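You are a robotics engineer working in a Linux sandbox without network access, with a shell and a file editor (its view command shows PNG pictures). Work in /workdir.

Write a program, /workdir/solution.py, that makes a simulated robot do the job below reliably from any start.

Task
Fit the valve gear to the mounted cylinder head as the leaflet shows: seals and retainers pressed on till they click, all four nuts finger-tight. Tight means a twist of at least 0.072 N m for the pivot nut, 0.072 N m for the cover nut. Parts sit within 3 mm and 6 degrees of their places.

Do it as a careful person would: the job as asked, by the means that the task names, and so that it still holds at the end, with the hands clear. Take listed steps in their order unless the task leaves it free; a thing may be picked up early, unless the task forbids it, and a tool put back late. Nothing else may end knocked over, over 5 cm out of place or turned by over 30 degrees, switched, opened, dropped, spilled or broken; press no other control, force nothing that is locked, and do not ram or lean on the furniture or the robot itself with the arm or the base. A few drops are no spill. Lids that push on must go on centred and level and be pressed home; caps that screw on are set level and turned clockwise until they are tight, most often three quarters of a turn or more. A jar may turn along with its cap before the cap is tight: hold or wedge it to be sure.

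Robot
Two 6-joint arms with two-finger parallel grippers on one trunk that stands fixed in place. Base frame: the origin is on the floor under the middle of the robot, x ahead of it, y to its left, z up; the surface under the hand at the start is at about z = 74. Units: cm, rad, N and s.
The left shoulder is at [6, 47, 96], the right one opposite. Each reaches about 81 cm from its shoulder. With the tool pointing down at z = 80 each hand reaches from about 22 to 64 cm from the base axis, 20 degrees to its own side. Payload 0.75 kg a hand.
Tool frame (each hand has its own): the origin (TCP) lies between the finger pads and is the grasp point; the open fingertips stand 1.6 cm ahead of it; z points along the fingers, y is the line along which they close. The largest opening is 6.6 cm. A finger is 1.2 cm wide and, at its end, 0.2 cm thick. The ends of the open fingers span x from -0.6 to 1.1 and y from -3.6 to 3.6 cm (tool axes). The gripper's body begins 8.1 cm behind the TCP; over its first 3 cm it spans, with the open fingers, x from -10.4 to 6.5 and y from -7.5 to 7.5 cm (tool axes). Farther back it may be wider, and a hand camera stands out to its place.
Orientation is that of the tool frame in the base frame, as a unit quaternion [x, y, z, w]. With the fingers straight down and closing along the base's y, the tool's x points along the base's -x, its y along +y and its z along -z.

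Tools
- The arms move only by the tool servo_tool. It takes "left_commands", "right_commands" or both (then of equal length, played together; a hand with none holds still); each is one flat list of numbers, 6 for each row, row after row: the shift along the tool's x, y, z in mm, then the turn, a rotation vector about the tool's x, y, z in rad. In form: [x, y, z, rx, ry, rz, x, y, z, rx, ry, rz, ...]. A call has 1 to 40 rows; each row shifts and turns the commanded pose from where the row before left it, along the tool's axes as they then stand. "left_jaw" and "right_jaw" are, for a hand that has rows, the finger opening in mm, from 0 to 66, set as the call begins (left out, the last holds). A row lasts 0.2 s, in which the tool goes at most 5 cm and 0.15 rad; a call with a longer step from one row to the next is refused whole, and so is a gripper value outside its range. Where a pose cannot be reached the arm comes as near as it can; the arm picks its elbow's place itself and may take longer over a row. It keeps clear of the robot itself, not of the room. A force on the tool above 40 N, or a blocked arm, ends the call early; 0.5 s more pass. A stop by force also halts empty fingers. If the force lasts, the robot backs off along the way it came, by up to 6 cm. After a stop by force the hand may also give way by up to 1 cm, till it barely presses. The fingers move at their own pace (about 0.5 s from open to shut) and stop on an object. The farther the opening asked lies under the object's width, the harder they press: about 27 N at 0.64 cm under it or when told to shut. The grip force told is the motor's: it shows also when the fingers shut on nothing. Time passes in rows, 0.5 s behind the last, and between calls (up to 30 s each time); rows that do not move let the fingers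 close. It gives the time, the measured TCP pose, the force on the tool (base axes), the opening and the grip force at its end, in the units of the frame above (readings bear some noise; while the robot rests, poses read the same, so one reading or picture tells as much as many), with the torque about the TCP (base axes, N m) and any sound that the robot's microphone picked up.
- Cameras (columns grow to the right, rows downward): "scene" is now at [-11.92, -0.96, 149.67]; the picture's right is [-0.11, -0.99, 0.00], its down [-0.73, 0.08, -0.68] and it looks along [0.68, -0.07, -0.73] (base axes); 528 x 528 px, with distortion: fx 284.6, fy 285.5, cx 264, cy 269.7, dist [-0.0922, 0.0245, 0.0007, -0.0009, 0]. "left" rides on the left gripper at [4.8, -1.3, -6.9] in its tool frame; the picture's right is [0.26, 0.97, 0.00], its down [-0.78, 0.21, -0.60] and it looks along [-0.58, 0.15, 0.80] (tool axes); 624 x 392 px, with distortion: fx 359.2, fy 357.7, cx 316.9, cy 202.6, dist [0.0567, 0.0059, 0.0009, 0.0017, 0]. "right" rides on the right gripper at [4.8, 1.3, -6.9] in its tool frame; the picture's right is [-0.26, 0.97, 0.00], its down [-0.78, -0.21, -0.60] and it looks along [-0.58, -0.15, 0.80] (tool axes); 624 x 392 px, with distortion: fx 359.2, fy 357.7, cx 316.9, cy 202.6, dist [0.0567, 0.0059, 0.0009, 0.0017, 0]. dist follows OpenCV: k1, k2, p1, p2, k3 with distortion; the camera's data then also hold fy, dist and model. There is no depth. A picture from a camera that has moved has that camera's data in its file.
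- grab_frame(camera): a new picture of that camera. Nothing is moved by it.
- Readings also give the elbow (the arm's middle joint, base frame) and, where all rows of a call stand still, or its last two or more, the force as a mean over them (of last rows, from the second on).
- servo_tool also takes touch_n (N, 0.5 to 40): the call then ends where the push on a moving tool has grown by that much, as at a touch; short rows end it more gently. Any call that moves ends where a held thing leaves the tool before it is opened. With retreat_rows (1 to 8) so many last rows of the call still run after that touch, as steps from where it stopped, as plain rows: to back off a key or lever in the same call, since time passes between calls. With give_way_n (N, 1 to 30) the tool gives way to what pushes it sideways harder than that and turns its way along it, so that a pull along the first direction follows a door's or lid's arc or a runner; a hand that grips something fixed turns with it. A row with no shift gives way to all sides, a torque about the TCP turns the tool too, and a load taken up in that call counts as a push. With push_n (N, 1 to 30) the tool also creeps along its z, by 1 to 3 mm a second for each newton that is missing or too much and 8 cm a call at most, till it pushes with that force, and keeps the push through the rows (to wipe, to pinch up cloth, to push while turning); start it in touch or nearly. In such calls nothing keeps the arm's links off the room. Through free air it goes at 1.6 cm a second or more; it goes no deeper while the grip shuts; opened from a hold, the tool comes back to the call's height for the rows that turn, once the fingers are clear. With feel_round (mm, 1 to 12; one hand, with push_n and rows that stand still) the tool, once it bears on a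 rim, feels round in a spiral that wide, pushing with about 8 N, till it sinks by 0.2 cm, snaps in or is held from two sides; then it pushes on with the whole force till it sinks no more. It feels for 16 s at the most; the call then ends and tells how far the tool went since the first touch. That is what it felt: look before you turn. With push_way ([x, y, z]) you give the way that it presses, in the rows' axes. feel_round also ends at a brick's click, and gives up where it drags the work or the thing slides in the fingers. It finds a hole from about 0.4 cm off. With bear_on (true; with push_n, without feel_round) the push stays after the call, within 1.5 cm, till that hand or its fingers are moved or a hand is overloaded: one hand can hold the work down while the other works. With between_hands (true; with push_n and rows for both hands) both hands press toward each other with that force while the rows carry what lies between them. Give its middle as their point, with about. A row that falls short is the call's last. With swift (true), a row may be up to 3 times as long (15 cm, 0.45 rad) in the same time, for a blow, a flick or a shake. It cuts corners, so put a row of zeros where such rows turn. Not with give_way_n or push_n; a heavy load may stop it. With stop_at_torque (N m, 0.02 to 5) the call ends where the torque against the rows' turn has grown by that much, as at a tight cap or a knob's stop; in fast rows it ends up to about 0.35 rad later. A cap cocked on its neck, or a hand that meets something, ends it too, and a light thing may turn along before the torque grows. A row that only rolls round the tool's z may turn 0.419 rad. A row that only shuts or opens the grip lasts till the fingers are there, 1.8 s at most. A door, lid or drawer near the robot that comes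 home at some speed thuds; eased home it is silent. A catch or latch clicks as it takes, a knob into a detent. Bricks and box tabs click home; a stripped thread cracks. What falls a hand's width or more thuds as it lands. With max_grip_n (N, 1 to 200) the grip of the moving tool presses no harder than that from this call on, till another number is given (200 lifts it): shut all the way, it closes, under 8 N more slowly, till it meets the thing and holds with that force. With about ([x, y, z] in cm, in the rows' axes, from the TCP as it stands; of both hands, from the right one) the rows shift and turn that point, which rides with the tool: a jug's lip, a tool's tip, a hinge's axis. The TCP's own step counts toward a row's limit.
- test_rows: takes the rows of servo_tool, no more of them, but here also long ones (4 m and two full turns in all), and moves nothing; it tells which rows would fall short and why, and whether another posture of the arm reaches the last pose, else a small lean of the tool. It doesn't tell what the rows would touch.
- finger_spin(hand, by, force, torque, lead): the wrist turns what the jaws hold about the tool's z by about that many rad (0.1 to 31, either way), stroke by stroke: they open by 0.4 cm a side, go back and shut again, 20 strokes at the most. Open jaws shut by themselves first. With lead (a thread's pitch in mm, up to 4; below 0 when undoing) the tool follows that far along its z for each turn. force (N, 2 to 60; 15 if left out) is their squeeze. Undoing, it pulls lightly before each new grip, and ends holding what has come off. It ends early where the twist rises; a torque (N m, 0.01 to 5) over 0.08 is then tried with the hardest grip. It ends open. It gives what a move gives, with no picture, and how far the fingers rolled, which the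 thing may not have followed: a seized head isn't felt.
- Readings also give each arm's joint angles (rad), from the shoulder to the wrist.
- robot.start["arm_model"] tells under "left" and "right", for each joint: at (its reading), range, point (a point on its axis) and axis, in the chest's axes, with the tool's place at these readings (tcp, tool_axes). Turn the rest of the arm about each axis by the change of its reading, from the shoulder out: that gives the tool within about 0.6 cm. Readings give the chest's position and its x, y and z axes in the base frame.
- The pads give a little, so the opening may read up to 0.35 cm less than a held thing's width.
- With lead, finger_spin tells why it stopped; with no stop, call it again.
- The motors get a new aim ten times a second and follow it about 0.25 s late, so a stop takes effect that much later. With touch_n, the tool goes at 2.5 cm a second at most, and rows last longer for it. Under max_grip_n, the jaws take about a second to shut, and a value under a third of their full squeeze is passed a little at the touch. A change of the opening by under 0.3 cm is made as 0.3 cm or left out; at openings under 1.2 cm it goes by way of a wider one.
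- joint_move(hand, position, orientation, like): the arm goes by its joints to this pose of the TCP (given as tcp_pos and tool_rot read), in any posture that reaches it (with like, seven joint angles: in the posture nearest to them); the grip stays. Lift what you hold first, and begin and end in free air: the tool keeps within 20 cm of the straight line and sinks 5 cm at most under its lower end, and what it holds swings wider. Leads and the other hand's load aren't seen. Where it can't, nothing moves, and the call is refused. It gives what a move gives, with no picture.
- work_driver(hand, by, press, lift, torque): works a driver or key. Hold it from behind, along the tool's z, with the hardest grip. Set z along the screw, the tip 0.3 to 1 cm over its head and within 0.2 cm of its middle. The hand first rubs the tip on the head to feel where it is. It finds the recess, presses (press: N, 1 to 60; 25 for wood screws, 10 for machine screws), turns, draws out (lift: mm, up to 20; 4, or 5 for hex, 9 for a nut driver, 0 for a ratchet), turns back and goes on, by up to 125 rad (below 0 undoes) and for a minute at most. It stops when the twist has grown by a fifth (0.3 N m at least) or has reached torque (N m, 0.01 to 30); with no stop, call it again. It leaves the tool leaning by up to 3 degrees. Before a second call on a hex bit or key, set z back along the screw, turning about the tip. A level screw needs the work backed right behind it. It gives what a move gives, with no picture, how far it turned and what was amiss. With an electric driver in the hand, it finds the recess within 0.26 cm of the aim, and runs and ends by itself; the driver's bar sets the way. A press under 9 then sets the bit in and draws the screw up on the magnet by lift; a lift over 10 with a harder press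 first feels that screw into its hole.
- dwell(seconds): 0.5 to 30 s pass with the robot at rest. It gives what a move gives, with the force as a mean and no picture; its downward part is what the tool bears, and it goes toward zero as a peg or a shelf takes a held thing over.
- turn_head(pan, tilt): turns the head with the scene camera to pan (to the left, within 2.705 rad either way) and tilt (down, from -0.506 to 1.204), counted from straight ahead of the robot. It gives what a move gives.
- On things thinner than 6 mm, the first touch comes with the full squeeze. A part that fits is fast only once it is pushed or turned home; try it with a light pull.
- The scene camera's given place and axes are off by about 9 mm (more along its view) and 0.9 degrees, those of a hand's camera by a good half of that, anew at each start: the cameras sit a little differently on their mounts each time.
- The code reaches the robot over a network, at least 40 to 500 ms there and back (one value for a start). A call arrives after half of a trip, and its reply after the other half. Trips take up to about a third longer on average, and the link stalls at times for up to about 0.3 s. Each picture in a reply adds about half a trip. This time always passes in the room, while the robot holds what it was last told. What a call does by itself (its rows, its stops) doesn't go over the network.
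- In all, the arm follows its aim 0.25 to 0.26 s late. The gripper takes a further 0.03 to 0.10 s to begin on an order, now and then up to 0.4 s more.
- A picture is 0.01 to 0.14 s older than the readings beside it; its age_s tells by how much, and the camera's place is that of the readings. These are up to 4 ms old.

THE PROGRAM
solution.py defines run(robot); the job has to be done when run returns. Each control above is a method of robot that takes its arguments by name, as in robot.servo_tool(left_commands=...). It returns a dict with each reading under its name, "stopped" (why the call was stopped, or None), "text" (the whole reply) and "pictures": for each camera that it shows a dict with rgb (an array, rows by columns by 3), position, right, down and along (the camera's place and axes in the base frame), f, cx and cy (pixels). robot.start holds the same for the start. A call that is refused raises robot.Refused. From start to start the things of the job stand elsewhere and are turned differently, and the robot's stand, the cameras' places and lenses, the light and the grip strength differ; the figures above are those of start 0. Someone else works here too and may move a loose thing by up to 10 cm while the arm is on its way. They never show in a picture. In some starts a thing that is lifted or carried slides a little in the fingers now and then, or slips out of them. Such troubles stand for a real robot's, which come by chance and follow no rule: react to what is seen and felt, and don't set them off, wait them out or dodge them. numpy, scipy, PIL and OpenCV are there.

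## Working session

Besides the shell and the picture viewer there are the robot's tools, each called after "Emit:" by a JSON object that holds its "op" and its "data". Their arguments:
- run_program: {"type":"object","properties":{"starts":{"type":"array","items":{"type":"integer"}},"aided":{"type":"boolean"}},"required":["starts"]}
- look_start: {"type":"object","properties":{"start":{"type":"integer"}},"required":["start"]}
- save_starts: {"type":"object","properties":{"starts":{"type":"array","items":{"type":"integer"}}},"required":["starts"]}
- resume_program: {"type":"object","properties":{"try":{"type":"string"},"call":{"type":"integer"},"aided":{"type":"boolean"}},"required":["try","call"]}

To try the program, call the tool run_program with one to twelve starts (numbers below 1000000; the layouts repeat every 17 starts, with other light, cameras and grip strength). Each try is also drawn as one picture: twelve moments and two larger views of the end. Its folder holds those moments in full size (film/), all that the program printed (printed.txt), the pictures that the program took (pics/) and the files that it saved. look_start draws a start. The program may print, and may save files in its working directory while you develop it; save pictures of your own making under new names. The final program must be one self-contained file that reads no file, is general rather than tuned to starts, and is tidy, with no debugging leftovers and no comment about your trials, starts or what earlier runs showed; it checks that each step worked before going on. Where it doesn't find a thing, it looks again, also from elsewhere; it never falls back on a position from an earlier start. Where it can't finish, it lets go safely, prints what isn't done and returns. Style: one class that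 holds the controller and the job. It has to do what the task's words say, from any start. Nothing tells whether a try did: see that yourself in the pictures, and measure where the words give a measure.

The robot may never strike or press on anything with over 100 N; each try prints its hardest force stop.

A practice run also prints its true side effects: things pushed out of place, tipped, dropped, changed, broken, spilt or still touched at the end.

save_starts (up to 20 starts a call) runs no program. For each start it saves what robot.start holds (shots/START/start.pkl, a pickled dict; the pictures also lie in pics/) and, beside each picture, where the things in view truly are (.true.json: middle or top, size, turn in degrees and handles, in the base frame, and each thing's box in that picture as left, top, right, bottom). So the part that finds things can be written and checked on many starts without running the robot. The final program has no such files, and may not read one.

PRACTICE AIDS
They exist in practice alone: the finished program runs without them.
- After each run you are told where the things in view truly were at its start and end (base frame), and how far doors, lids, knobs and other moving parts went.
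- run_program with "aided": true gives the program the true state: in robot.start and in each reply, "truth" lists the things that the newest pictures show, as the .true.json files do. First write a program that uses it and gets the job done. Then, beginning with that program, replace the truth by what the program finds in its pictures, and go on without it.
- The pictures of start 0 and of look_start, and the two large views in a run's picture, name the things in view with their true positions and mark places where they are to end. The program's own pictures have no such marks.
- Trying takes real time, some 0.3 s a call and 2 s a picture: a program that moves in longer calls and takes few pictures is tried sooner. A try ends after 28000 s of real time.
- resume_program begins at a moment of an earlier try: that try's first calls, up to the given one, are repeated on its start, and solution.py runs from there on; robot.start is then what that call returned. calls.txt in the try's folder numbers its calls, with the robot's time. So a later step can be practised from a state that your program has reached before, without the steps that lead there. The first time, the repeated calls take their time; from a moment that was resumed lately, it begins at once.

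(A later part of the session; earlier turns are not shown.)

```bash
cd /workdir; cat src/h_act.py
```

```text
    # ---------------------------------------------------------------- taking and leaving

    def aim_at(self, arm, point, distance, heading, tilt, over):
        """The tool's pose at which its camera has the point at this distance, just past the fingertips."""
        axes = tool_axes(heading, tilt, over)
        way = axes @ arm.mount[:3, :3] @ unit(np.array([0, 0.12, 1]))
        return pose(point - way * distance - axes @ arm.mount[:3, 3], axes=axes)

    def widest(self, tool, width, thing):
        """The widest useful opening that keeps the fingers off the neighbours."""
        spares = (2.4, 1.8, 1.3)
        return width + next((spare for spare in spares if self.clearance(tool, width + spare, thing) > 0.6), 0.9)

    def locate(self, arm, thing, around=0.0):
        """Sights a thing from close by, a rod with its stand, and also what stands so far around it."""
        view, target = self.look(arm), thing.base or thing
        in_view = sees(view, apply(target.pose, self.clouds[target.name][::7]), self.blockers(view, target)).mean() > 0.25
        least = (0.55 if has_toppled(target) else 0.65) * usual_score(target.name, target.pose)
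        if not self.sight(view, target, least) and in_view:
            self.lose(target, False)
            self.tried = None
            raise Trouble(f"the {thing.name} is no longer where it was")
        for other in self.things:
            apart = norm((other.pose - thing.pose)[:2, 3]) - other.form.radius
            if other is not target and not other.base and other.name != "leaflet" and apart < around:
                self.sight(view, other, 0.8 * usual_score(other.name, other.pose))

    def pick(self, thing, plan):
        """Closes in on a thing by sight, takes it and lifts it."""
        arm, hold = plan.arm, plan.hold
        grip = inv(thing.pose) @ plan.start @ hold.take

        def grasp(rise=0.0):
            return shifted(thing.pose @ grip, (rise + self.dip_of(thing.pose @ grip, hold.span)) * UP)

        self.travel(arm, self.stand_off(arm, grasp(), thing), max(hold.span + 2, 3.5))
        self.locate(arm, thing, 4 + thing.form.radius)
        aside = step_between(self.tool(arm), grasp())
        if norm(aside[3:]) > 12 * DEG or self.reach_cost(arm, thing, thing.pose, grip, hold.span, 0.06) == math.inf:
            raise Trouble(f"the {thing.name} lies otherwise than it seemed from afar")
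        self.slide(arm, grasp(1.3), opening=self.widest(grasp(), hold.span, thing))
        self.locate(arm, thing)
        self.slide(arm, grasp(0.4), speed=0.6)
        self.settle(arm, grasp(), 0.09, 0.09, tries=7)
        self.shut(arm, SQUEEZE.get(thing.name, 200))
        self.note("gripped", thing.name, arm.opening, arm.squeeze)
        if abs(arm.opening - hold.width) > 0.4:
            self.grip(arm, hold.span + 0.9)
            if not thing.seat:
                self.lose(thing, True)
            raise Trouble(f"the fingers missed the {thing.name}")
        self.forget(thing)
        tool, tip = self.tool(arm), pose([0, 0, 1.4])
        slip = np.kron(np.eye(2), tool[:3, :3].T) @ step_between(tool @ tip, thing.pose @ grip @ tip) * [1, 0, 1, 0, 1, 0]
        arm.holds = Record(thing=thing, hold=hold, place=nudged(tip, slip) @ inv(tip) @ inv(hold.place))
        self.slide(arm, shifted(tool, self.rise_of(thing) * UP), speed=0.7, free=False)

    def back_off(self, arm, rise=1.5):
        """Draws the empty hand up and back from where it worked."""
        tool, best = self.tool(arm), (-math.inf, None)
        for up, back in ((rise + 1, 3), (rise + 3, 0), (1, rise + 3), (rise + 1, 1), (0, rise + 2), (1, 1)):
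            goal = shifted(tool, up * UP - back * tool[:3, 2])
            path = self.line(arm, [goal])
            if path is not None:
                room = min(self.clearance(blend(tool, goal, share), arm.opening, limit=0.6) for share in (0.2, 0.4, 0.7, 1))
                best = max(best, (room + 0.01 * (up + back), path), key=lambda row: row[0])
        self.glide(arm, best[1] or [arm.q - [0, 0.06, 0, 0, 0, 0]], 1.2, free=False)

    def let_go(self, arm, spare=0.7):
        held, arm.holds = arm.holds, None
        self.grip(arm, held.hold.width + spare)

    def set_down(self, arm, place):
        """Stands the held thing on the table, a rod in its stand."""
        held = arm.holds
        if held.thing.name == "rod":
            hole = min(self.free_holes(), key=lambda hole: norm((hole.base.pose @ hole.place - place)[:2, 3]))
            return self.put_on(arm, hole, place)

        def goal(rise):
            tool = shifted(place, rise * UP) @ inv(held.place)
            return shifted(tool, self.dip_of(tool, held.hold.width) * UP)

        self.travel(arm, goal(2.0))
        self.look(arm)
        self.slide(arm, goal(0.4), speed=0.6)
        self.slide(arm, goal(-0.1), speed=0.2, free=False)
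        self.let_go(arm, 0.9)
        self.things.append(self.new_thing(held.thing.name, place, 0.5))
        self.back_off(arm)

    def put_aside(self, arm):
        """Leaves the held thing on a free place, as upright as the way it lies in the fingers allows."""
        self.look(arm)
        thing, grip, width = arm.holds.thing, inv(arm.holds.place), arm.holds.hold.width
        rows = [(strain + 0.03 * norm((place - thing.pose)[:2, 3]), place) for turns in self.free_poses(thing)
                for strain, place in self.choices(arm, grip, turns, rise=2.0)[:3]]
        _, place = self.cheapest(sorted(rows, key=lambda row: row[0])[:60],
                                 lambda at: self.reach_cost(arm, thing, at, grip, width, -0.3))
        if place is not None:
            return self.set_down(arm, place)
        _, tool = self.plan_release(arm, thing, grip, width, self.free_places(thing, 8))
        self.travel(arm, None if tool is None else shifted(tool, 2 * UP))
        self.slide(arm, tool, speed=0.4)
        self.let_go(arm, 1.2)
        thing.pose = tool @ inv(grip)
        self.lose(thing, True)
        self.slide(arm, shifted(tool, -2.5 * tool[:3, 2]), speed=0.5, free=False)
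        self.back_off(arm)

    def shove(self, thing, push):
        """Pushes a part a little way over the bench and finds it again."""
        arm, was = push.arm, middle_of(thing)
        if push.rod:
            self.pick(push.rod, push)
        self.travel(arm, shifted(push.place @ push.grip, 3.5 * UP), None if arm.holds else 3.5)
        self.locate(arm, thing, 3)
        grip = pose(0.25 * UP) @ inv(arm.holds.place) if arm.holds else push.grip
        start = shifted(push.place @ grip, (middle_of(thing) - was) * [1, 1, 0])
        self.slide(arm, shifted(start, 1.5 * UP), speed=0.5, opening=None if arm.holds else 0.0, pause=4)
        self.slide(arm, shifted(start, 0.3 * UP), speed=0.3, free=False)
        self.settle(arm, start, 0.12, 0.1, inv(grip)[:3, 3], free=False)
        ran = self.slide(arm, shifted(start, push.shift), speed=0.3, free=False)
        end = shifted(self.tool(arm), -0.6 * unit(push.shift))
        thing.pose = shifted(thing.pose, (end - start)[:3, 3] * [1, 1, 0])
        self.lose(thing, thing.name == "spring" or has_toppled(thing))
        self.slide(arm, end, shifted(end, 3.5 * UP), speed=0.5, free=False)
        if not ran:
            self.shunned[arm.name, "push"] += 1
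            raise Trouble(f"the hand met something while pushing the {thing.name}")
        self.seek(thing.name)

    # ------------------------------------------------------------------------- fitting

    @staticmethod
    def goal(arm, z, aside=(0, 0), yaw=0.0):
        """The tool's pose at which the held part stands over its seat at this height."""
        held = arm.holds
        return held.frame @ shifted(held.seated, [*aside, z - held.seated[2, 3]]) @ pose(yaw=yaw) @ inv(held.place)

    def height(self, arm):
        """How high the held part is over its base; of the gasket, the higher ear counts."""
        held = arm.holds
        return apply(inv(held.frame) @ self.tool(arm) @ held.place, EARS * (held.thing.name == "gasket"))[:, 2].max()

    def take_aim(self, arm):
        view = self.look(arm)
        if not view.shows_load:
            raise Trouble(f"the {arm.holds.thing.name} does not show between the fingers")
        arm.holds.frame = self.pose_in(view, arm.holds.base)

    def leave_on(self, spot, offset):
        """Notes that a seat now has a part, which has this pose in its base's frame."""
        self.forget(spot.part)
        spot.part = self.new_thing(spot.name, spot.base.pose @ offset)
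        spot.part.seat, spot.part.base, spot.part.offset = spot if spot.base is self.head else None, spot.base, offset
        self.things.append(spot.part)

    def pass_gate(self, arm, spot, gate):
        """Eases the held part past a stud's tip, a step or a hole's rim; tells whether it went."""
        tight, depth = gate != spot.entry, 0.55 + 2 * spot.sway
        for attempt in range(8):
            aside = level(attempt * 2.4)[:2] * max(0.06, 0.6 * spot.sway) * math.sqrt(max(attempt - 1, 0))
            self.slide(arm, self.goal(arm, gate + 0.4, aside), speed=0.5, free=not tight)
            self.settle(arm, self.goal(arm, gate + 0.3, aside), 0.06, 0.25, arm.holds.place[:3, 3], tries=3, free=False)
            self.state(arm, "over %.2f" % gate)
            if spot.sway:
                self.wiggle(arm, self.goal(arm, gate - 0.6, aside), spot.sway, 8)
            elif attempt or tight:
                self.wiggle(arm, self.goal(arm, gate - 0.25, aside), 0.09, 4)
            else:
                self.slide(arm, self.goal(arm, gate - 0.15, aside), speed=0.15, free=False)
            self.slide(arm, self.goal(arm, gate - depth, aside), speed=0.15, free=False)
            self.take_aim(arm)
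            self.state(arm, "past")
            if self.height(arm) < gate - 0.6 * depth:
                return True
            self.slide(arm, self.goal(arm, gate + 0.6), speed=0.5, free=False)
            self.take_aim(arm)
        return False

    def bring_over(self, arm, spot, end):
        """Carries the held part to just above what leads it to its seat."""
        held = arm.holds
        held.base, held.frame, held.seated = spot.base, spot.base.pose, inv(spot.base.pose) @ end
        self.travel(arm, self.goal(arm, spot.entry + 1.3))
        self.take_aim(arm)
        self.slide(arm, self.goal(arm, spot.entry + 0.7), speed=0.6)
        self.take_aim(arm)

    def put_on(self, arm, spot, end):
        """Leads the held part down to its seat, or as near to it as the fingers can go, and lets go."""
        held = arm.holds
        self.bring_over(arm, spot, end)
        lowest = self.depth_for(spot.base.pose @ held.seated, inv(held.place), held.hold.width - 0.2, spot)[0]
        if lowest > spot.gates[-1]:
            raise Trouble(f"the {spot.name} has shifted too far in the fingers")
        lowest = min(lowest, spot.gates[-1] - 0.55)
        self.sounds.clear()
        for gate in spot.gates:
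            if not self.pass_gate(arm, spot, gate):
                raise Trouble(f"the {spot.name} does not go on")
        while self.height(arm) > lowest + 0.25:
            was = self.height(arm)
            self.slide(arm, self.goal(arm, max(was - 1.0, lowest)), speed=0.25, free=False)
            if spot.name == "gasket":
                self.take_aim(arm)
            self.state(arm, "down")
            if was - self.height(arm) < 0.4 * min(was - lowest, 1.0):
                break
        self.let_go(arm)
        self.leave_on(spot, held.seated)
        self.back_off(arm, 1.5 if spot.name in PRESSED else 3)
        if spot.name in PRESSED:
            self.press(spot)

    def press(self, spot):
        """Presses a part down with both fingertips, harder and harder, till it clicks."""
        arm, axes = self.plan_press(spot)
        self.travel(arm, pressing_pose(spot, self.head.pose, axes, spot.entry + 1.2), 2.6)
        head = self.pose_in(self.look(arm), self.head)
        top = pressing_pose(spot, head, axes, spot.place[2, 3])
        self.slide(arm, pressing_pose(spot, head, axes, spot.entry + 0.5), speed=0.6, opening=PRESSED[spot.name][1], pause=4)
        self.slide(arm, shifted(top, 0.7 * UP), speed=0.3, free=False)
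        self.settle(arm, shifted(top, 0.5 * UP), 0.07, 0.3, tries=3, free=False)
        self.slide(arm, top, speed=0.2, free=False)
        for force in (6, 12, 18, 24, 30 + 4 * min(spot.efforts, 2)):
            if self.clicked() or not self.slide(arm, top, push=-force * UP):
                break
            self.note("    press", force, step_between(top, self.tool(arm))[:3] * 10, arm.force, arm.opening)
        spot.done, spot.efforts = self.clicked(), spot.efforts + 1
        self.slide(arm, shifted(top, 0.5 * UP), speed=0.3, free=False)
        self.slide(arm, pressing_pose(spot, head, axes, spot.entry + 0.3), speed=0.6, free=False)
        self.back_off(arm, 2)

    def clicked(self):
        return "snap" in self.sounds or "click" in self.sounds

    # ---------------------------------------------------------------------------- nuts

    def start_nut(self, arm, spot, end):
        """Sets the held nut on its stud and turns it till the thread holds it against a light pull."""
        held = arm.holds
        self.bring_over(arm, spot, end)
        for attempt in range(8):
            aside = level(attempt * 2.4)[:2] * 0.06 * math.sqrt(max(attempt - 1, 0))
            self.slide(arm, self.goal(arm, spot.entry + 0.4, aside), speed=0.5)
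            self.settle(arm, self.goal(arm, spot.entry + 0.3, aside), 0.05, 0.25, held.place[:3, 3], tries=4, free=False)
            self.wiggle(arm, self.goal(arm, spot.leave - 0.2, aside), 0.07 if attempt else 0.03, 3)
            self.state(arm, "on")
            self.slide(arm, *(self.goal(arm, spot.leave - 0.25, aside, -angle * DEG) for angle in range(10, 61, 10)),
                       speed=2.5, free=False)
            self.state(arm, "turned")
            self.slide(arm, self.goal(arm, spot.leave + 0.6, aside, -60 * DEG), speed=0.15, free=False)
            self.take_aim(arm)
            self.state(arm, "pulled")
            if self.height(arm) < spot.leave + 0.27:
                self.slide(arm, self.goal(arm, spot.leave, aside, -60 * DEG), speed=0.3, free=False)
                self.let_go(arm, 0.9)
                self.leave_on(spot, shifted(held.seated, (spot.leave - spot.place[2, 3]) * UP) @ pose(yaw=-60 * DEG))
                self.back_off(arm, 1.0)
                return
            self.slide(arm, *(self.goal(arm, spot.entry + 0.8, yaw=-angle * DEG) for angle in range(60, -1, -10)), speed=3)
            self.take_aim(arm)
        raise Trouble(f"the {spot.name} does not take the thread")

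    def tighten(self, spot):
        """Turns a started nut stroke by stroke, till it stands still and its corners force a firm grip apart."""
        nut, (*_, flats, width, _) = spot.part, grips_of(spot.name)[0]
        plan = self.plan_strokes(spot, width)
        arm, head, z, trim, misses = plan.arm, self.head.pose, nut.offset[2, 3], 0.0, 0
        self.note("STROKES", arm.name, np.degrees([plan.tilt, plan.first, plan.last]), plan.over)

        def at(heading, rise=0.0):
            return shifted(stroke_pose(spot, head, z, heading, plan.tilt, plan.over), (trim + rise) * UP)

        def swing_to(heading, **options):
            now = plan.first + wrap(yaw_of(self.tool(arm) @ inv(at(plan.first))) + 1) - 1
            headings = np.linspace(now, heading, int(abs(heading - now) / (8 * DEG)) + 2)[1:]
            self.slide(arm, *map(at, headings), speed=4, free=False, **options)
            return arm.opening

        first, doubtful = plan.first - (plan.first - yaw_of(nut.pose) - flats + 5 * DEG) % (60 * DEG) + 5 * DEG, False
        self.travel(arm, at(first, 1.8), width + 1.1)
        head = self.pose_in(self.look(arm), self.head)
        self.slide(arm, at(first, 0.3), speed=0.5)
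        for stroke in range(70):
            self.settle(arm, at(first), 0.12, 0.17, turned=3 * DEG, tries=4, free=False)
            stops = [first - angle * DEG for angle in ((2, 15, 30, 45) if doubtful else (25,))]
            stops = [heading for heading in stops if heading > plan.last] + [plan.last]
            widths = [swing_to(stops[0], opening=0, pause=6, max_grip_n=24 if doubtful else 16), *map(swing_to, stops[1:])]
            self.grip(arm, width + 1.0, 2)
            if doubtful or max(widths) > width + 0.03 or min(widths) < width - 0.3 or stroke % 6 == 0:
                self.note("   stroke", stroke, np.array(widths), z, trim, arm.force)
            if min(widths) < width - 0.3 or max(widths) > width + 0.28:
                trim, misses = trim + (0.1 if min(widths) > width - 0.3 else -0.1), misses + 1
                if abs(trim) > 0.45 or misses > 12:
                    raise Trouble(f"the fingers keep missing the {spot.name}")
            elif doubtful and np.max(widths - np.minimum.accumulate(widths)) > 0.07:
                spot.efforts += 1
                break
            else:
                doubtful = max(widths) > width + 0.03
                z = max(z - PITCH * (first - plan.last) / (2 * math.pi), spot.place[2, 3])
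            first = plan.first
            swing_to(first)
        self.leave_on(spot, shifted(nut.offset, (z - nut.offset[2, 3]) * UP))
        self.slide(arm, at(plan.last, 1.2), speed=0.6, free=False)
        self.back_off(arm, 1)

    # ------------------------------------------------------------------------- checking

    def side_views(self, thing):
        """Rows of (free arm, tool pose) from which a thing's height shows, the best first."""
        point, rows = middle_of(thing), []
        point[2] = apply(thing.pose, thing.form.corners)[:, 2].max() - 0.5
        for arm, swerve, tilt, distance in itertools.product(self.arms, np.arange(-1.2, 1.3, 0.4), (5, 20), (16, 21)):
            heading = bearing(point - arm.links.shoulder) + swerve
            tool = self.aim_at(arm, point, distance + thing.form.radius, heading, tilt * DEG, 0)
            if not arm.holds and self.strain(arm, tool) < 3 and self.clearance(tool, 6.6) >= 1.5:
                view = Record(**{**vars(arm.view), "pose": tool @ arm.mount, "held": [(fingers_form(6.6), inv(arm.mount))]})
                edge = outline(view, thing.form, thing.pose, self.blockers(view, thing))
                turning = np.abs(self.joints_for(arm, tool) - arm.q).max()
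                rows.append((edge.weights @ np.abs(edge.jacobian[:, 2]) * (0.3 if arm.parked else 1 - 0.1 * turning), arm, tool))
        chosen = []
        for _, arm, tool in sorted(rows, key=lambda row: -row[0]):
            if all(norm(step_between(tool, other)[3:]) > 0.7 for _, other in chosen):
                chosen.append((arm, tool))
        return chosen

    @staticmethod
    def perches(spot):
        """The poses, from its seat, in which a part may have come to rest."""
        rises = np.arange(0, spot.entry + 0.3 - spot.place[2, 3], 0.3)
        poses = [pose(rise * UP, yaw) for rise in rises for yaw in (np.arange(4) * 15 * DEG if "nut" in spot.name else (0,))]
        if spot.name == "gasket":
            for tilt, side, yaw in itertools.product(np.arange(-32, 33, 8) * DEG, (5.7, -5.7), (-8 * DEG, 0, 8 * DEG)):
                poses.append(pose([0, side, 4.6 * abs(math.sin(tilt))], axes=about_z(yaw) @ about_y(tilt)) @ pose([0, -side, 0]))
        return poses

    def inspect(self, spot):
        """Looks at a seat from the side; its part's pose in the head's frame and how sure that is."""
        thing, best = spot.part, Record(sure=0.0)
        seated = pose(spot.place[:3, 3], yaw_of(thing.offset))
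        spread = [0.1, 0.1, 0.15, 0.05, 0.05, 0.1 if PERIOD[spot.name] else 0.001]
        for count, (arm, tool) in enumerate(self.side_views(thing)[:3]):
            self.travel(arm, tool, 6.6)
            view = self.look(arm)
            head, others = self.pose_in(view, self.head), self.blockers(view, thing)
            self.read_colours(view)
            fits = [fit(view, thing.form, head @ seated @ perch, spread, others, reach=4, tries=8) for perch in self.perches(spot)]
            for found in fits:
                found.offset = inv(head) @ found.pose
                found.sure = found.score * self.tinted(view, spot.name, found.pose, others)
                found.sure += 0.05 * self.is_seated(spot, found.offset)
            self.inspected(view, spot, head, fits, max(fits, key=lambda f: f.sure))
            best = max(fits + [best], key=lambda f: f.sure)
            if best.sure > SEEN and (self.is_seated(spot, best.offset) or count or "nut" in spot.name):
                break
        return best

    def tinted(self, view, name, place, others):
        """Up to 1, how well the pixels in which a part should show have its tint."""
        if name not in LOOKS or LOOKS[name][0] == "steel":
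            return 1.0
        points = apply(place, self.clouds[name][::3])
        u, v = np.round(project(view, points[sees(view, points, [(self.forms[name], place), *others])])).astype(int).T
        return min(0.4 + swell(view.tints[LOOKS[name][0]], 1)[v, u].sum() / (len(u) + 1) / LOOKS[name][1], 1.0)

    @staticmethod
    def is_seated(spot, offset):
        miss = step_between(spot.place, offset)
        turned = abs(wrap(yaw_of(offset), spot.period)) if spot.period else 0
        return bool(norm(miss[:2]) < 0.25 and abs(miss[2]) < 0.3 and lean_of(offset) < 5.5 * DEG and turned < 4.5 * DEG)
```

```bash
cd /workdir; cat src/j_job.py dev/devjob.py
```

```text
    # -------------------------------------------------------------------------- the work

    def carry(self, thing, spot, plan):
        self.show_plan(plan, thing)
        self.tried = (plan.arm.name, plan.hold.kind)
        self.pick(thing, plan)
        if plan.end is None:
            self.put_aside(plan.arm)
        elif not plan.final:
            self.set_down(plan.arm, plan.end)
        elif "nut" in spot.name:
            self.start_nut(plan.arm, spot, plan.end)
        else:
            self.put_on(plan.arm, spot, plan.end)

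    def free_up(self, thing, spot):
        """Pushes a part over the bench till a hand can take it; tells whether there was a way to."""
        name, pushes = thing.name, 0
        while pushes < 8 and not self.within_reach(thing, spot, thing.pose):
            push = self.plan_shove(thing, spot)
            if push is None:
                break
            self.note("SHOVE", name, thing.pose[:2, 3], push.shift, push.arm.name, "rod" if push.load else "fingers", 180 - lean_of(push.grip) / DEG, push.grip[2, 0] > 0)
            self.shove(thing, push)
            thing, pushes = min(self.loose(name), key=lambda other: norm(middle_of(other) - middle_of(thing))), pushes + 1
        for arm in self.arms:
            if arm.holds:
                self.put_aside(arm)
        return pushes > 0

    def look_ahead(self):
        """While a rod is still free to push with, brings the small parts for the later steps within reach."""
        self.tried = "look ahead"
        for name in ("rocker", "pivot nut", "cover nut") * (self.shunned[self.tried] < 3):
            for thing in self.loose(name):
                if thing in self.things:
                    self.free_up(thing, [spot for spot in self.seats if spot.name == name][-1])

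    def fetch(self, spot):
        """Takes a part from the bench a step on toward its seat."""
        self.seek(spot.name)
        if spot.name == "rod":
            self.look_ahead()
        things = sorted(self.loose(spot.name), key=lambda thing: -thing.sure)[:self.needed()[spot.name]]
        for thing in sorted(things, key=lambda thing: -thing.pose[1, 3] * spot.place[1, 3]):
            plan = self.plan_carry(thing, spot)
            if plan:
                return self.carry(thing, spot, plan)
        if not any(self.free_up(thing, spot) for thing in things):
            raise Trouble(f"no hand can take the {spot.name}")

    def check(self, spot):
        """Inspects the part on a seat, and does what is still needed to get it home."""
        found = self.inspect(spot)
        if found.sure < SEEN:
            self.lose(spot.part, True)
            self.look_for_lost()
            if found.sure < 0.35 or not self.wanted()[spot.name]:
                raise Trouble(f"the {spot.name} is not on its seat")
        self.leave_on(spot, found.offset)
        if self.is_seated(spot, found.offset) and spot.efforts >= ("nut" in spot.name) + 2 * (spot.name in PRESSED):
            spot.done = True
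        elif "nut" in spot.name:
            self.tighten(spot)
        elif spot.name in PRESSED:
            self.press(spot)
        else:
            spot.part.base, spot.part.spread = None, np.array([0.3, 0.3, 0.3, 0.06, 0.06, spot.part.spread[5]])
            plan = self.plan_carry(spot.part, spot)
            if plan is None:
                raise Trouble(f"the {spot.name} is caught where no hand can take it")
            self.carry(spot.part, spot, plan)

    def recover(self, spot):
        """After a setback, frees the hands: what is still held goes back on the bench."""
        for arm in (arm for arm in self.arms if not arm.parked):
            held = arm.holds
            self.call("dwell", seconds=1.0)
            if held:
                offset = inv(self.head.pose) @ self.tool(arm) @ held.place
                over_seat = norm((offset - spot.place)[:2, 3]) < 1.2
                if arm.opening > 0.4 * held.hold.width:
                    rise = (spot.entry + 1.3 if over_seat else 3.4) - offset[2, 3]
                    self.slide(arm, shifted(self.tool(arm), max(rise, 0.1) * UP), speed=0.5, free=False)
                    self.put_aside(arm)
                    continue
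                arm.holds, held.thing.pose = None, self.head.pose @ offset
                self.lose(held.thing, True)
                if over_seat:
                    self.leave_on(spot, pose(spot.place[:3, 3], yaw_of(offset)))
            elif arm.squeeze > 3 and arm.opening > 0.2:
                self.grip(arm, arm.opening + 0.9)
            if self.clearance(self.tool(arm), arm.opening) < 1.5 or self.tool(arm)[2, 3] < TABLE + 5:
                self.back_off(arm)

    def install(self, spot):
        """Gets a part home on its seat, meeting whatever goes wrong on the way."""
        self.shunned.clear()
        upset = False
        for _ in range(24):
            try:
                self.tried = None
                (self.recover if upset else self.check if spot.part else self.fetch)(spot)
                upset = False
            except Trouble as trouble:
                print(f"{trouble}; trying again")
                self.note("TROUBLE", trouble)
                self.shunned[self.tried] += 1
                upset = True
            if spot.done and not upset:
                return
        raise Trouble(f"the {spot.name} could not be fitted")

    def work(self):
        self.get_ready()
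        self.survey()
        for spot in self.seats:
            self.install(spot)
        for arm in self.arms:
            self.park(arm)
import sys,time,os; sys.path.insert(0,'/workdir/dev')
from common import *
load(globals(),['a_geom.py','b_view.py','c_parts.py','d_arm.py'])
exec(compile(''.join(open('/workdir/src/'+f).read() for f in sorted(os.listdir('/workdir/src')) if f[0]>='e' and f.endswith('.py')),'job','exec'))
NAME={'stem seal':'seal','valve spring':'spring','spring retainer':'retainer','guide plate':'plate','push rod':'rod','rocker arm':'rocker','pivot nut':'pivot nut','cork gasket':'gasket','rocker cover':'cover','cover nut':'cover nut'}
def from_truth(t):
    n=NAME[t['name']]; yaw=(t['yaw']+90)*DEG; c=np.array(t['centre']); z=t['foot_top_z'][0]
    if n=='plate': c=c-level(yaw)*1.11
    if n=='gasket': z=c[2]-.1
    if n in('pivot nut','cover nut'): yaw=t['yaw']*DEG
    return n,pose([c[0],c[1],z],yaw)
class Loader(pickle.Unpickler):
    def find_class(s,m,n): return Record if n in('SimpleNamespace','Record') else super().find_class(m,n)
import types; sys.modules['rec']=types.ModuleType('rec'); sys.modules['rec'].Record=Record; Record.__module__='rec'
class Counting:
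    def __init__(s,robot,job): s.r=robot; s.j=job; s.start=robot.start; s.Refused=getattr(robot,'Refused',KeyError)
    def __getattr__(s,name):
        def f(**kw):
            s.j.ncall+=1; r=getattr(s.r,name)(**kw); s.j.truth=r.get('truth') or s.j.truth; s.last=r
            extra=[l for l in r['text'].split('\n') if not l.startswith(('left_','right_','chest','head pan','clock','right joints','left joints','stops so far'))]
            if extra and name!='grab_frame': s.j.note('  !!',name,str(extra)[:170])
            return r
        return f
class Dev(ValveGearJob):
    npic=0; ncall=0; truth=(); head0=None; PICS=True
    def __init__(s,robot):
        super().__init__(robot); s.robot=Counting(robot,s); s.truth=robot.start.get('truth',())
    def note(s,*a): print('%.0f #%d'%(s.reply['clock'],s.ncall),*[np.round(x,2) if isinstance(x,(float,np.ndarray)) else x for x in a],flush=True,file=open('log.txt','a'))
    def state(s,arm,tag):
        h=arm.holds; d=step_between(h.seated,inv(h.frame)@s.tool(arm)@h.place); s.note('   ',tag,'mm',(d[:2]*10).round(1),'z',s.height(arm),'deg',np.degrees(d[3:]).round(1),'F',arm.force.round(0),'w',arm.opening,*([s.true_near(h.thing.name,s.tool(arm)@h.place)] if tag in('past','pulled') or h.thing.name=='gasket' else []))
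    def rolled(s,view,tool,g,place):
        f=ValveGearJob.rolled(view,tool,g,place); d=step_between(g.pose,f.pose); s.mark(view,g,f); s.note('    rolled score %.2f len %d'%(f.score,f.length),(d[:3]*10).round(1),np.degrees(d[3:]).round(1)); return f
    def tag(s,v):
        if not hasattr(v,'id'): s.npic+=1; v.id=s.npic; v.marks=[]; v.label=''; s.dump(v)
    def in_hand(s,v): s.tag(v); return super().in_hand(v)
    def look(s,arm):
        v=super().look(arm); r=s.robot.last; s.tag(v)
        if s.head0 is None and s.head: s.head0=np.array([*(np.round((s.head.pose[:2,3]-[0,2])/5)*5+[0,2]),74])
        d=dict(picture=dict(r['pictures'][arm.name]),hand=arm.name,q=v.q,opening=v.opening,pose=v.pose,mount=arm.mount,truth=r.get('truth'),holds=arm.holds and (arm.holds.thing.name,arm.holds.place),things=[(t.name,t.pose) for t in s.things],bench=arm.bench)
        pickle.dump(d,open('v%03d.pkl'%v.id,'wb'))
        return v
    def dump(s,v): cv2.imwrite('v%03d.jpg'%v.id,draw(v,v.marks,1.5,label='%d %s'%(v.id,v.label),gamma=.8),[1,85])
    def mark(s,view,thing,f):
        if hasattr(view,'id'): view.marks.append(outline(view,thing.form,f.pose,s.blockers(view,thing)).pixels); view.label+=' %s %.2f'%(thing.name,f.score); s.dump(view)
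    def search(s,view,thing,cover,*a,**k):
        f=super().search(view,thing,cover,*a,**k); d=step_between(thing.pose,f.pose); s.mark(view,thing,f)
        if hasattr(view,'id'): s.note('  v%d'%view.id,thing.name,'score %.2f len %d sur %.1f'%(f.score,f.length,f.surprise),'mm',(d[:3]*10).round(1),'deg',np.degrees(d[3:]).round(1))
        return f
    def true_near(s,name,place):
        c=[t for t in s.truth if NAME.get(t['name'])==name]
        if not c: return 'TRUE -'
        t=min(c,key=lambda t:norm(t['centre'][:2]-place[:2,3])); p=from_truth(t)[1]
        return 'TRUE %s yaw %d tilt %d'%((p[:3,3]-s.head0).round(2),np.degrees(yaw_of(p)),t['tilt'])
    def inspected(s,view,spot,head,fits,f):
        s.mark(view,spot.part,f); seat=max([g for g in fits if s.is_seated(spot,g.offset)],key=lambda g:g.sure,default=None); rest=max([g for g in fits if not s.is_seated(spot,g.offset)],key=lambda g:g.sure,default=None)
        s.note('INSPECT v%d'%view.id,spot.name,'score %.2f sure %.2f len %d'%(f.score,f.sure,f.length),'seat %.2f other %.2f'%(seat.sure if seat else 0,rest.sure if rest else 0),f.offset[:3,3],'yaw %.0f tilt %.0f'%(np.degrees(yaw_of(f.offset)),np.degrees(lean_of(f.offset))),s.is_seated(spot,f.offset),s.true_near(spot.name,s.head.pose@spot.place))
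    def show_plan(s,p,thing):
        over=p.hold.place[2,0]>0; hd=lambda P:round(np.degrees(bearing((P@p.hold.place)[:3,0]*(1 if over else -1))))
        s.note('PLAN',thing.name,thing.pose[:2,3],'%s t%d %s c%.1f at%s h%d>%d'%(p.arm.name,round(180-lean_of(p.hold.place)/DEG),'AB'[int(over)]+' skew'*(p.hold.span>p.hold.width),p.cost,apply(p.hold.place,[0,0,1.6])[:2].round(1),hd(p.start),0 if p.end is None else hd(p.end)),'' if p.final else 'RIGHT' if p.end is None else 'STAGE %s'%p.end[:2,3])
    def install(s,spot):
        if spot.done: return
        s.save('%02d'%[id(x) for x in s.seats].index(id(spot))); super().install(spot); s.note('DONE',spot.name,s.true_near(spot.name,s.head.pose@spot.place))
    def glide(s,arm,path,speed=4.0,free=True,push=None,pause=0,**o):
        q0,a0,t0,lag=arm.q.copy(),arm.aim.copy(),s.reply['clock'],arm.lag.copy(); r=super().glide(arm,path,speed,free,push,pause,**o)
        pickle.dump(dict(arm=arm.name,q0=q0,a0=a0,path=np.array(path),aim=arm.aim,q1=arm.q,way=arm.way,free=free and push is None,ok=r,t0=t0,t1=s.reply['clock'],lag=lag,synced=arm.synced,holds=arm.holds and arm.holds.thing.name,by=sys._getframe(2).f_code.co_name,links=vars(arm.links)),open('moves.pkl','ab')); return r
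    def pick(s,thing,plan):
        super().pick(thing,plan); arm=plan.arm
        if thing.name in DROPS and DROPS[thing.name] and not has_toppled(thing):
            h,a=DROPS[thing.name].pop(0); T=s.tool(arm)
            if h>0 or a: s.slide(arm,nudged(T,np.r_[0,0,h,T[:3,1]*a*DEG]),free=False)
            s.note('TESTDROP',thing.name,h,a); s.grip(arm,arm.opening+.8); arm.holds=None; s.grip(arm,0,4); arm.holds=Record(thing=thing,hold=plan.hold,place=inv(plan.hold.place)); raise Trouble('test drop')
    def shove(s,thing,push):
        s.note('  before',s.true_near(thing.name,thing.pose)); super().shove(thing,push); s.note('  after',s.true_near(thing.name,thing.pose),'expected',(thing.pose-s.head.pose)[:2,3])
    def tighten(s,spot):
        s.watch=spot; s.nw=0
        try: super().tighten(spot)
        finally: s.watch=None
    def send(s,arm,aims,opening=None,**o):
        r=super().send(arm,aims,opening,**o)
        if WATCH and getattr(s,'watch',None):
            s.nw+=1; T=inv(s.head.pose)@s.tool(arm); tip=apply(T,[0,0,1.6])
            s.note('      w','rows',len(aims),'tip',(tip-[*s.watch.place[:2,3],0]).round(2),'lean',round(180-lean_of(T)/DEG,1),'yaw',round(bearing(T[:3,0])/DEG),'F',arm.force.round(0),'w',arm.opening,arm.squeeze,s.true_near(s.watch.name,s.head.pose@s.watch.place))
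            if s.nw<WATCH: s.look(arm); s.note('       pic',s.npic)
        return r
    def recover(s,spot):
        s.ntr=getattr(s,'ntr',0)+1; s.save('t%02d'%s.ntr)
        if s.ntr>LIMIT: raise SystemError('too many troubles')
        super().recover(spot)
    def save(s,tag):
        keep=[a.view for a in s.arms]
        for a in s.arms: a.view=Record(**{k:vars(a.view)[k] for k in('f','centre','size','valid')})
        d={k:v for k,v in vars(s).items() if k not in('robot','reply','clouds')}
        pickle.dump(d,open('ck_%s.pkl'%tag,'wb')); s.note('CHECKPOINT',tag,'call',s.ncall)
        for a,v in zip(s.arms,keep): a.view=v
    @classmethod
    def resume(c,robot,path):
        s=c.__new__(c); vars(s).update(Loader(open(glob.glob(path)[0],'rb')).load()); s.robot=Counting(robot,s); s.reply=robot.start; s.ntr=0
        s.forms=part_forms(); s.clouds={n:cloud_of(f) for n,f in s.forms.items()}
        for t in s.things+[a.holds.thing for a in s.arms if a.holds]:
            if t.name!='stand': t.form=s.forms[t.name]
        vars(s).setdefault('dropped',set()); vars(s).setdefault('barren',[])
        for x,y in zip(s.seats,assembly(s.head)): x.base=s.head; x.sway=y.sway
        return s
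LIMIT=14; WATCH=0; TASK=None; DROPS={}
def main(robot,resume=None,upto=17):
    import traceback
    J=Dev.resume(robot,'/workdir/runs/'+resume) if resume else Dev(robot)
    try:
        if not resume: J.get_ready(); J.survey(); J.note('THINGS',[(t.name,round(t.sure,2)) for t in J.things])
        elif '/ck_t' in resume: J.recover(next(x for x in J.seats if not x.done))
        if TASK: J.save('S'); TASK(J)
        for spot in J.seats[:upto]: J.install(spot)
        for arm in J.arms: J.park(arm)
        J.note('FINISHED')
    except Exception: J.note('FAILED',traceback.format_exc()[-700:])
    J.note('cpu',time.process_time())

def guarded(J,f,spot,n=4):
    for _ in range(n):
        try: return f()
        except Trouble as t: J.note('TROUBLE',t); J.recover(spot)
def task_shove(J):
    for name in dict.fromkeys(s.name for s in J.seats):
        spot=[s for s in J.seats if s.name==name][-1]
        if name in('rod','gasket'): continue
        def f():
            J.seek(name)
            for thing in J.loose(name):
                if thing in J.things and (name in('rocker','pivot nut','cover nut') or not J.plan_carry(thing,spot)): J.free_up(thing,spot)
        guarded(J,f,spot)

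def lay(J,thing,angle):
    try: return lay_(J,thing,angle)
    finally: vars(J).pop("slant_in_hand",0); vars(J).pop("free_poses",0)
def lay_(J,thing,angle):
    """dev: leaves an upright part toppled by picking it and releasing it turned"""
    rows=[]
    stance=pose(axes=turn([angle*DEG,0,0])); fake=Record(**vars(thing)); name=thing.name
    keep=ValveGearJob.slant_in_hand
    def slant(t,grip):
        top=grip[:3,:3].T@stance[2,:3]
        if abs(angle)==90 and name!='rocker':
            c=unit(np.cross(grip[:3,1],UP)); top=max([grip[:3,:3].T@c,-grip[:3,:3].T@c],key=lambda v:-v[2])
        return math.acos(np.clip(-top[2],-1,1)),unit(np.cross(-UP,top))
    J.slant_in_hand=slant; P=globals()['pinches_of']
    if name=='rocker': globals()['pinches_of']=lambda n:P(n)[:1]
    plan=J.plan_righting(thing); globals()['pinches_of']=P
    if plan:
        J.show_plan(plan,thing); J.pick(thing,plan); fp=J.free_poses; J.free_poses=lambda t:[]; J.put_aside(plan.arm); del J.free_poses
    del J.slant_in_hand
    return plan
def task_topple(J,todo):
    for name,angle in todo:
        spot=[s for s in J.seats if s.name==name][-1]
        def f():
            J.seek(name)
            things=sorted(J.loose(name),key=lambda t:t.pose[0,3])
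            J.note('LAY',name,angle,any(lay(J,t,angle) for t in things))
        guarded(J,f,spot)
        for k in range(4):
            def g():
                J.seek(name); J.note('  truth',[(t['centre'],t['tilt'],t['yaw']) for t in J.truth if NAME.get(t['name'])==name],'belief',[(middle_of(t).round(1),round(lean_of(t.pose)/DEG),round(t.sure,2)) for t in J.loose(name)])
                down=[t for t in J.loose(name) if has_toppled(t)]
                if not down: return True
                plan=J.plan_carry(down[0],spot)
                if not plan: J.note('NO PLAN'); return True
                J.carry(down[0],spot,plan)
            if guarded(J,g,spot): break

def task_drop(J,names):
    rng=np.random.default_rng(int(J.head.pose[0,3]*1000))
    for name in names:
        spot=[s for s in J.seats if s.name==name][-1]
        def f():
            J.seek(name)
            rows=[(c,w,t) for t in J.loose(name) if not has_toppled(t) or name=='rod' for c,w in J.takers(t,J.ways_for(t),1)]
            if not rows: return J.note('CANNOT TAKE',name)
            c,w,thing=min(rows,key=lambda r:r[0]); arm=w.arm; J.pick(thing,Record(arm=arm,hold=w.hold,start=w.take[1]))
            places=J.free_places(thing,6)
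            for k in range(600):
                place=places[k//100%len(places)]; h=rng.uniform(2,5)
                axes=tool_axes(rng.uniform(-3,3),0,0)@turn(level(rng.uniform(0,6.3))*rng.uniform(45,80)*DEG)
                part=apply(pose(axes=axes)@arm.holds.place,thing.form.corners); tool=pose(place+[*-part.mean(0)[:2],h-part[:,2].min()],axes=axes)
                if J.strain(arm,tool)<2 and J.clearance(tool,6,thing)>1: break
            J.travel(arm,tool); J.note('DROP',name,h); thing.pose=tool@arm.holds.place; arm.holds=None; J.grip(arm,6.6); J.call('dwell',seconds=2); J.lose(thing,True); J.back_off(arm,4)
        guarded(J,f,spot)
        for k in range(5):
            def g():
                J.seek(name); J.note('  belief',[(middle_of(t).round(1).tolist(),round(lean_of(t.pose)/DEG),round(t.sure,2)) for t in J.loose(name)])
                down=[t for t in J.loose(name) if has_toppled(t)]
                if not down: return True
                plan=J.plan_carry(down[0],spot)
                if not plan: J.note('NO PLAN'); return not J.free_up(down[0],spot)
                if plan.final: plan.end=None
                J.carry(down[0],spot,plan)
            if guarded(J,g,spot): break
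def task_peck(J,n=8):
    spot=J.seats[13]; thing=J.loose('gasket')[0]; plan=J.plan_carry(thing,spot); J.show_plan(plan,thing); J.pick(thing,plan); arm=plan.arm
    J.bring_over(arm,spot,plan.end)
    for k in range(n):
        J.note('PECK',k,J.pass_gate(arm,spot,16.0),'roll',np.degrees(turn_vector(arm.holds.place@arm.holds.hold.place)))
        if k<n-1: J.slide(arm,J.goal(arm,17),speed=.5,free=False); J.take_aim(arm)
    J.put_on(arm,spot,plan.end) if 0 else None
    J.slide(arm,J.goal(arm,17.3),speed=.5,free=False); J.put_on(arm,spot,plan.end)
```

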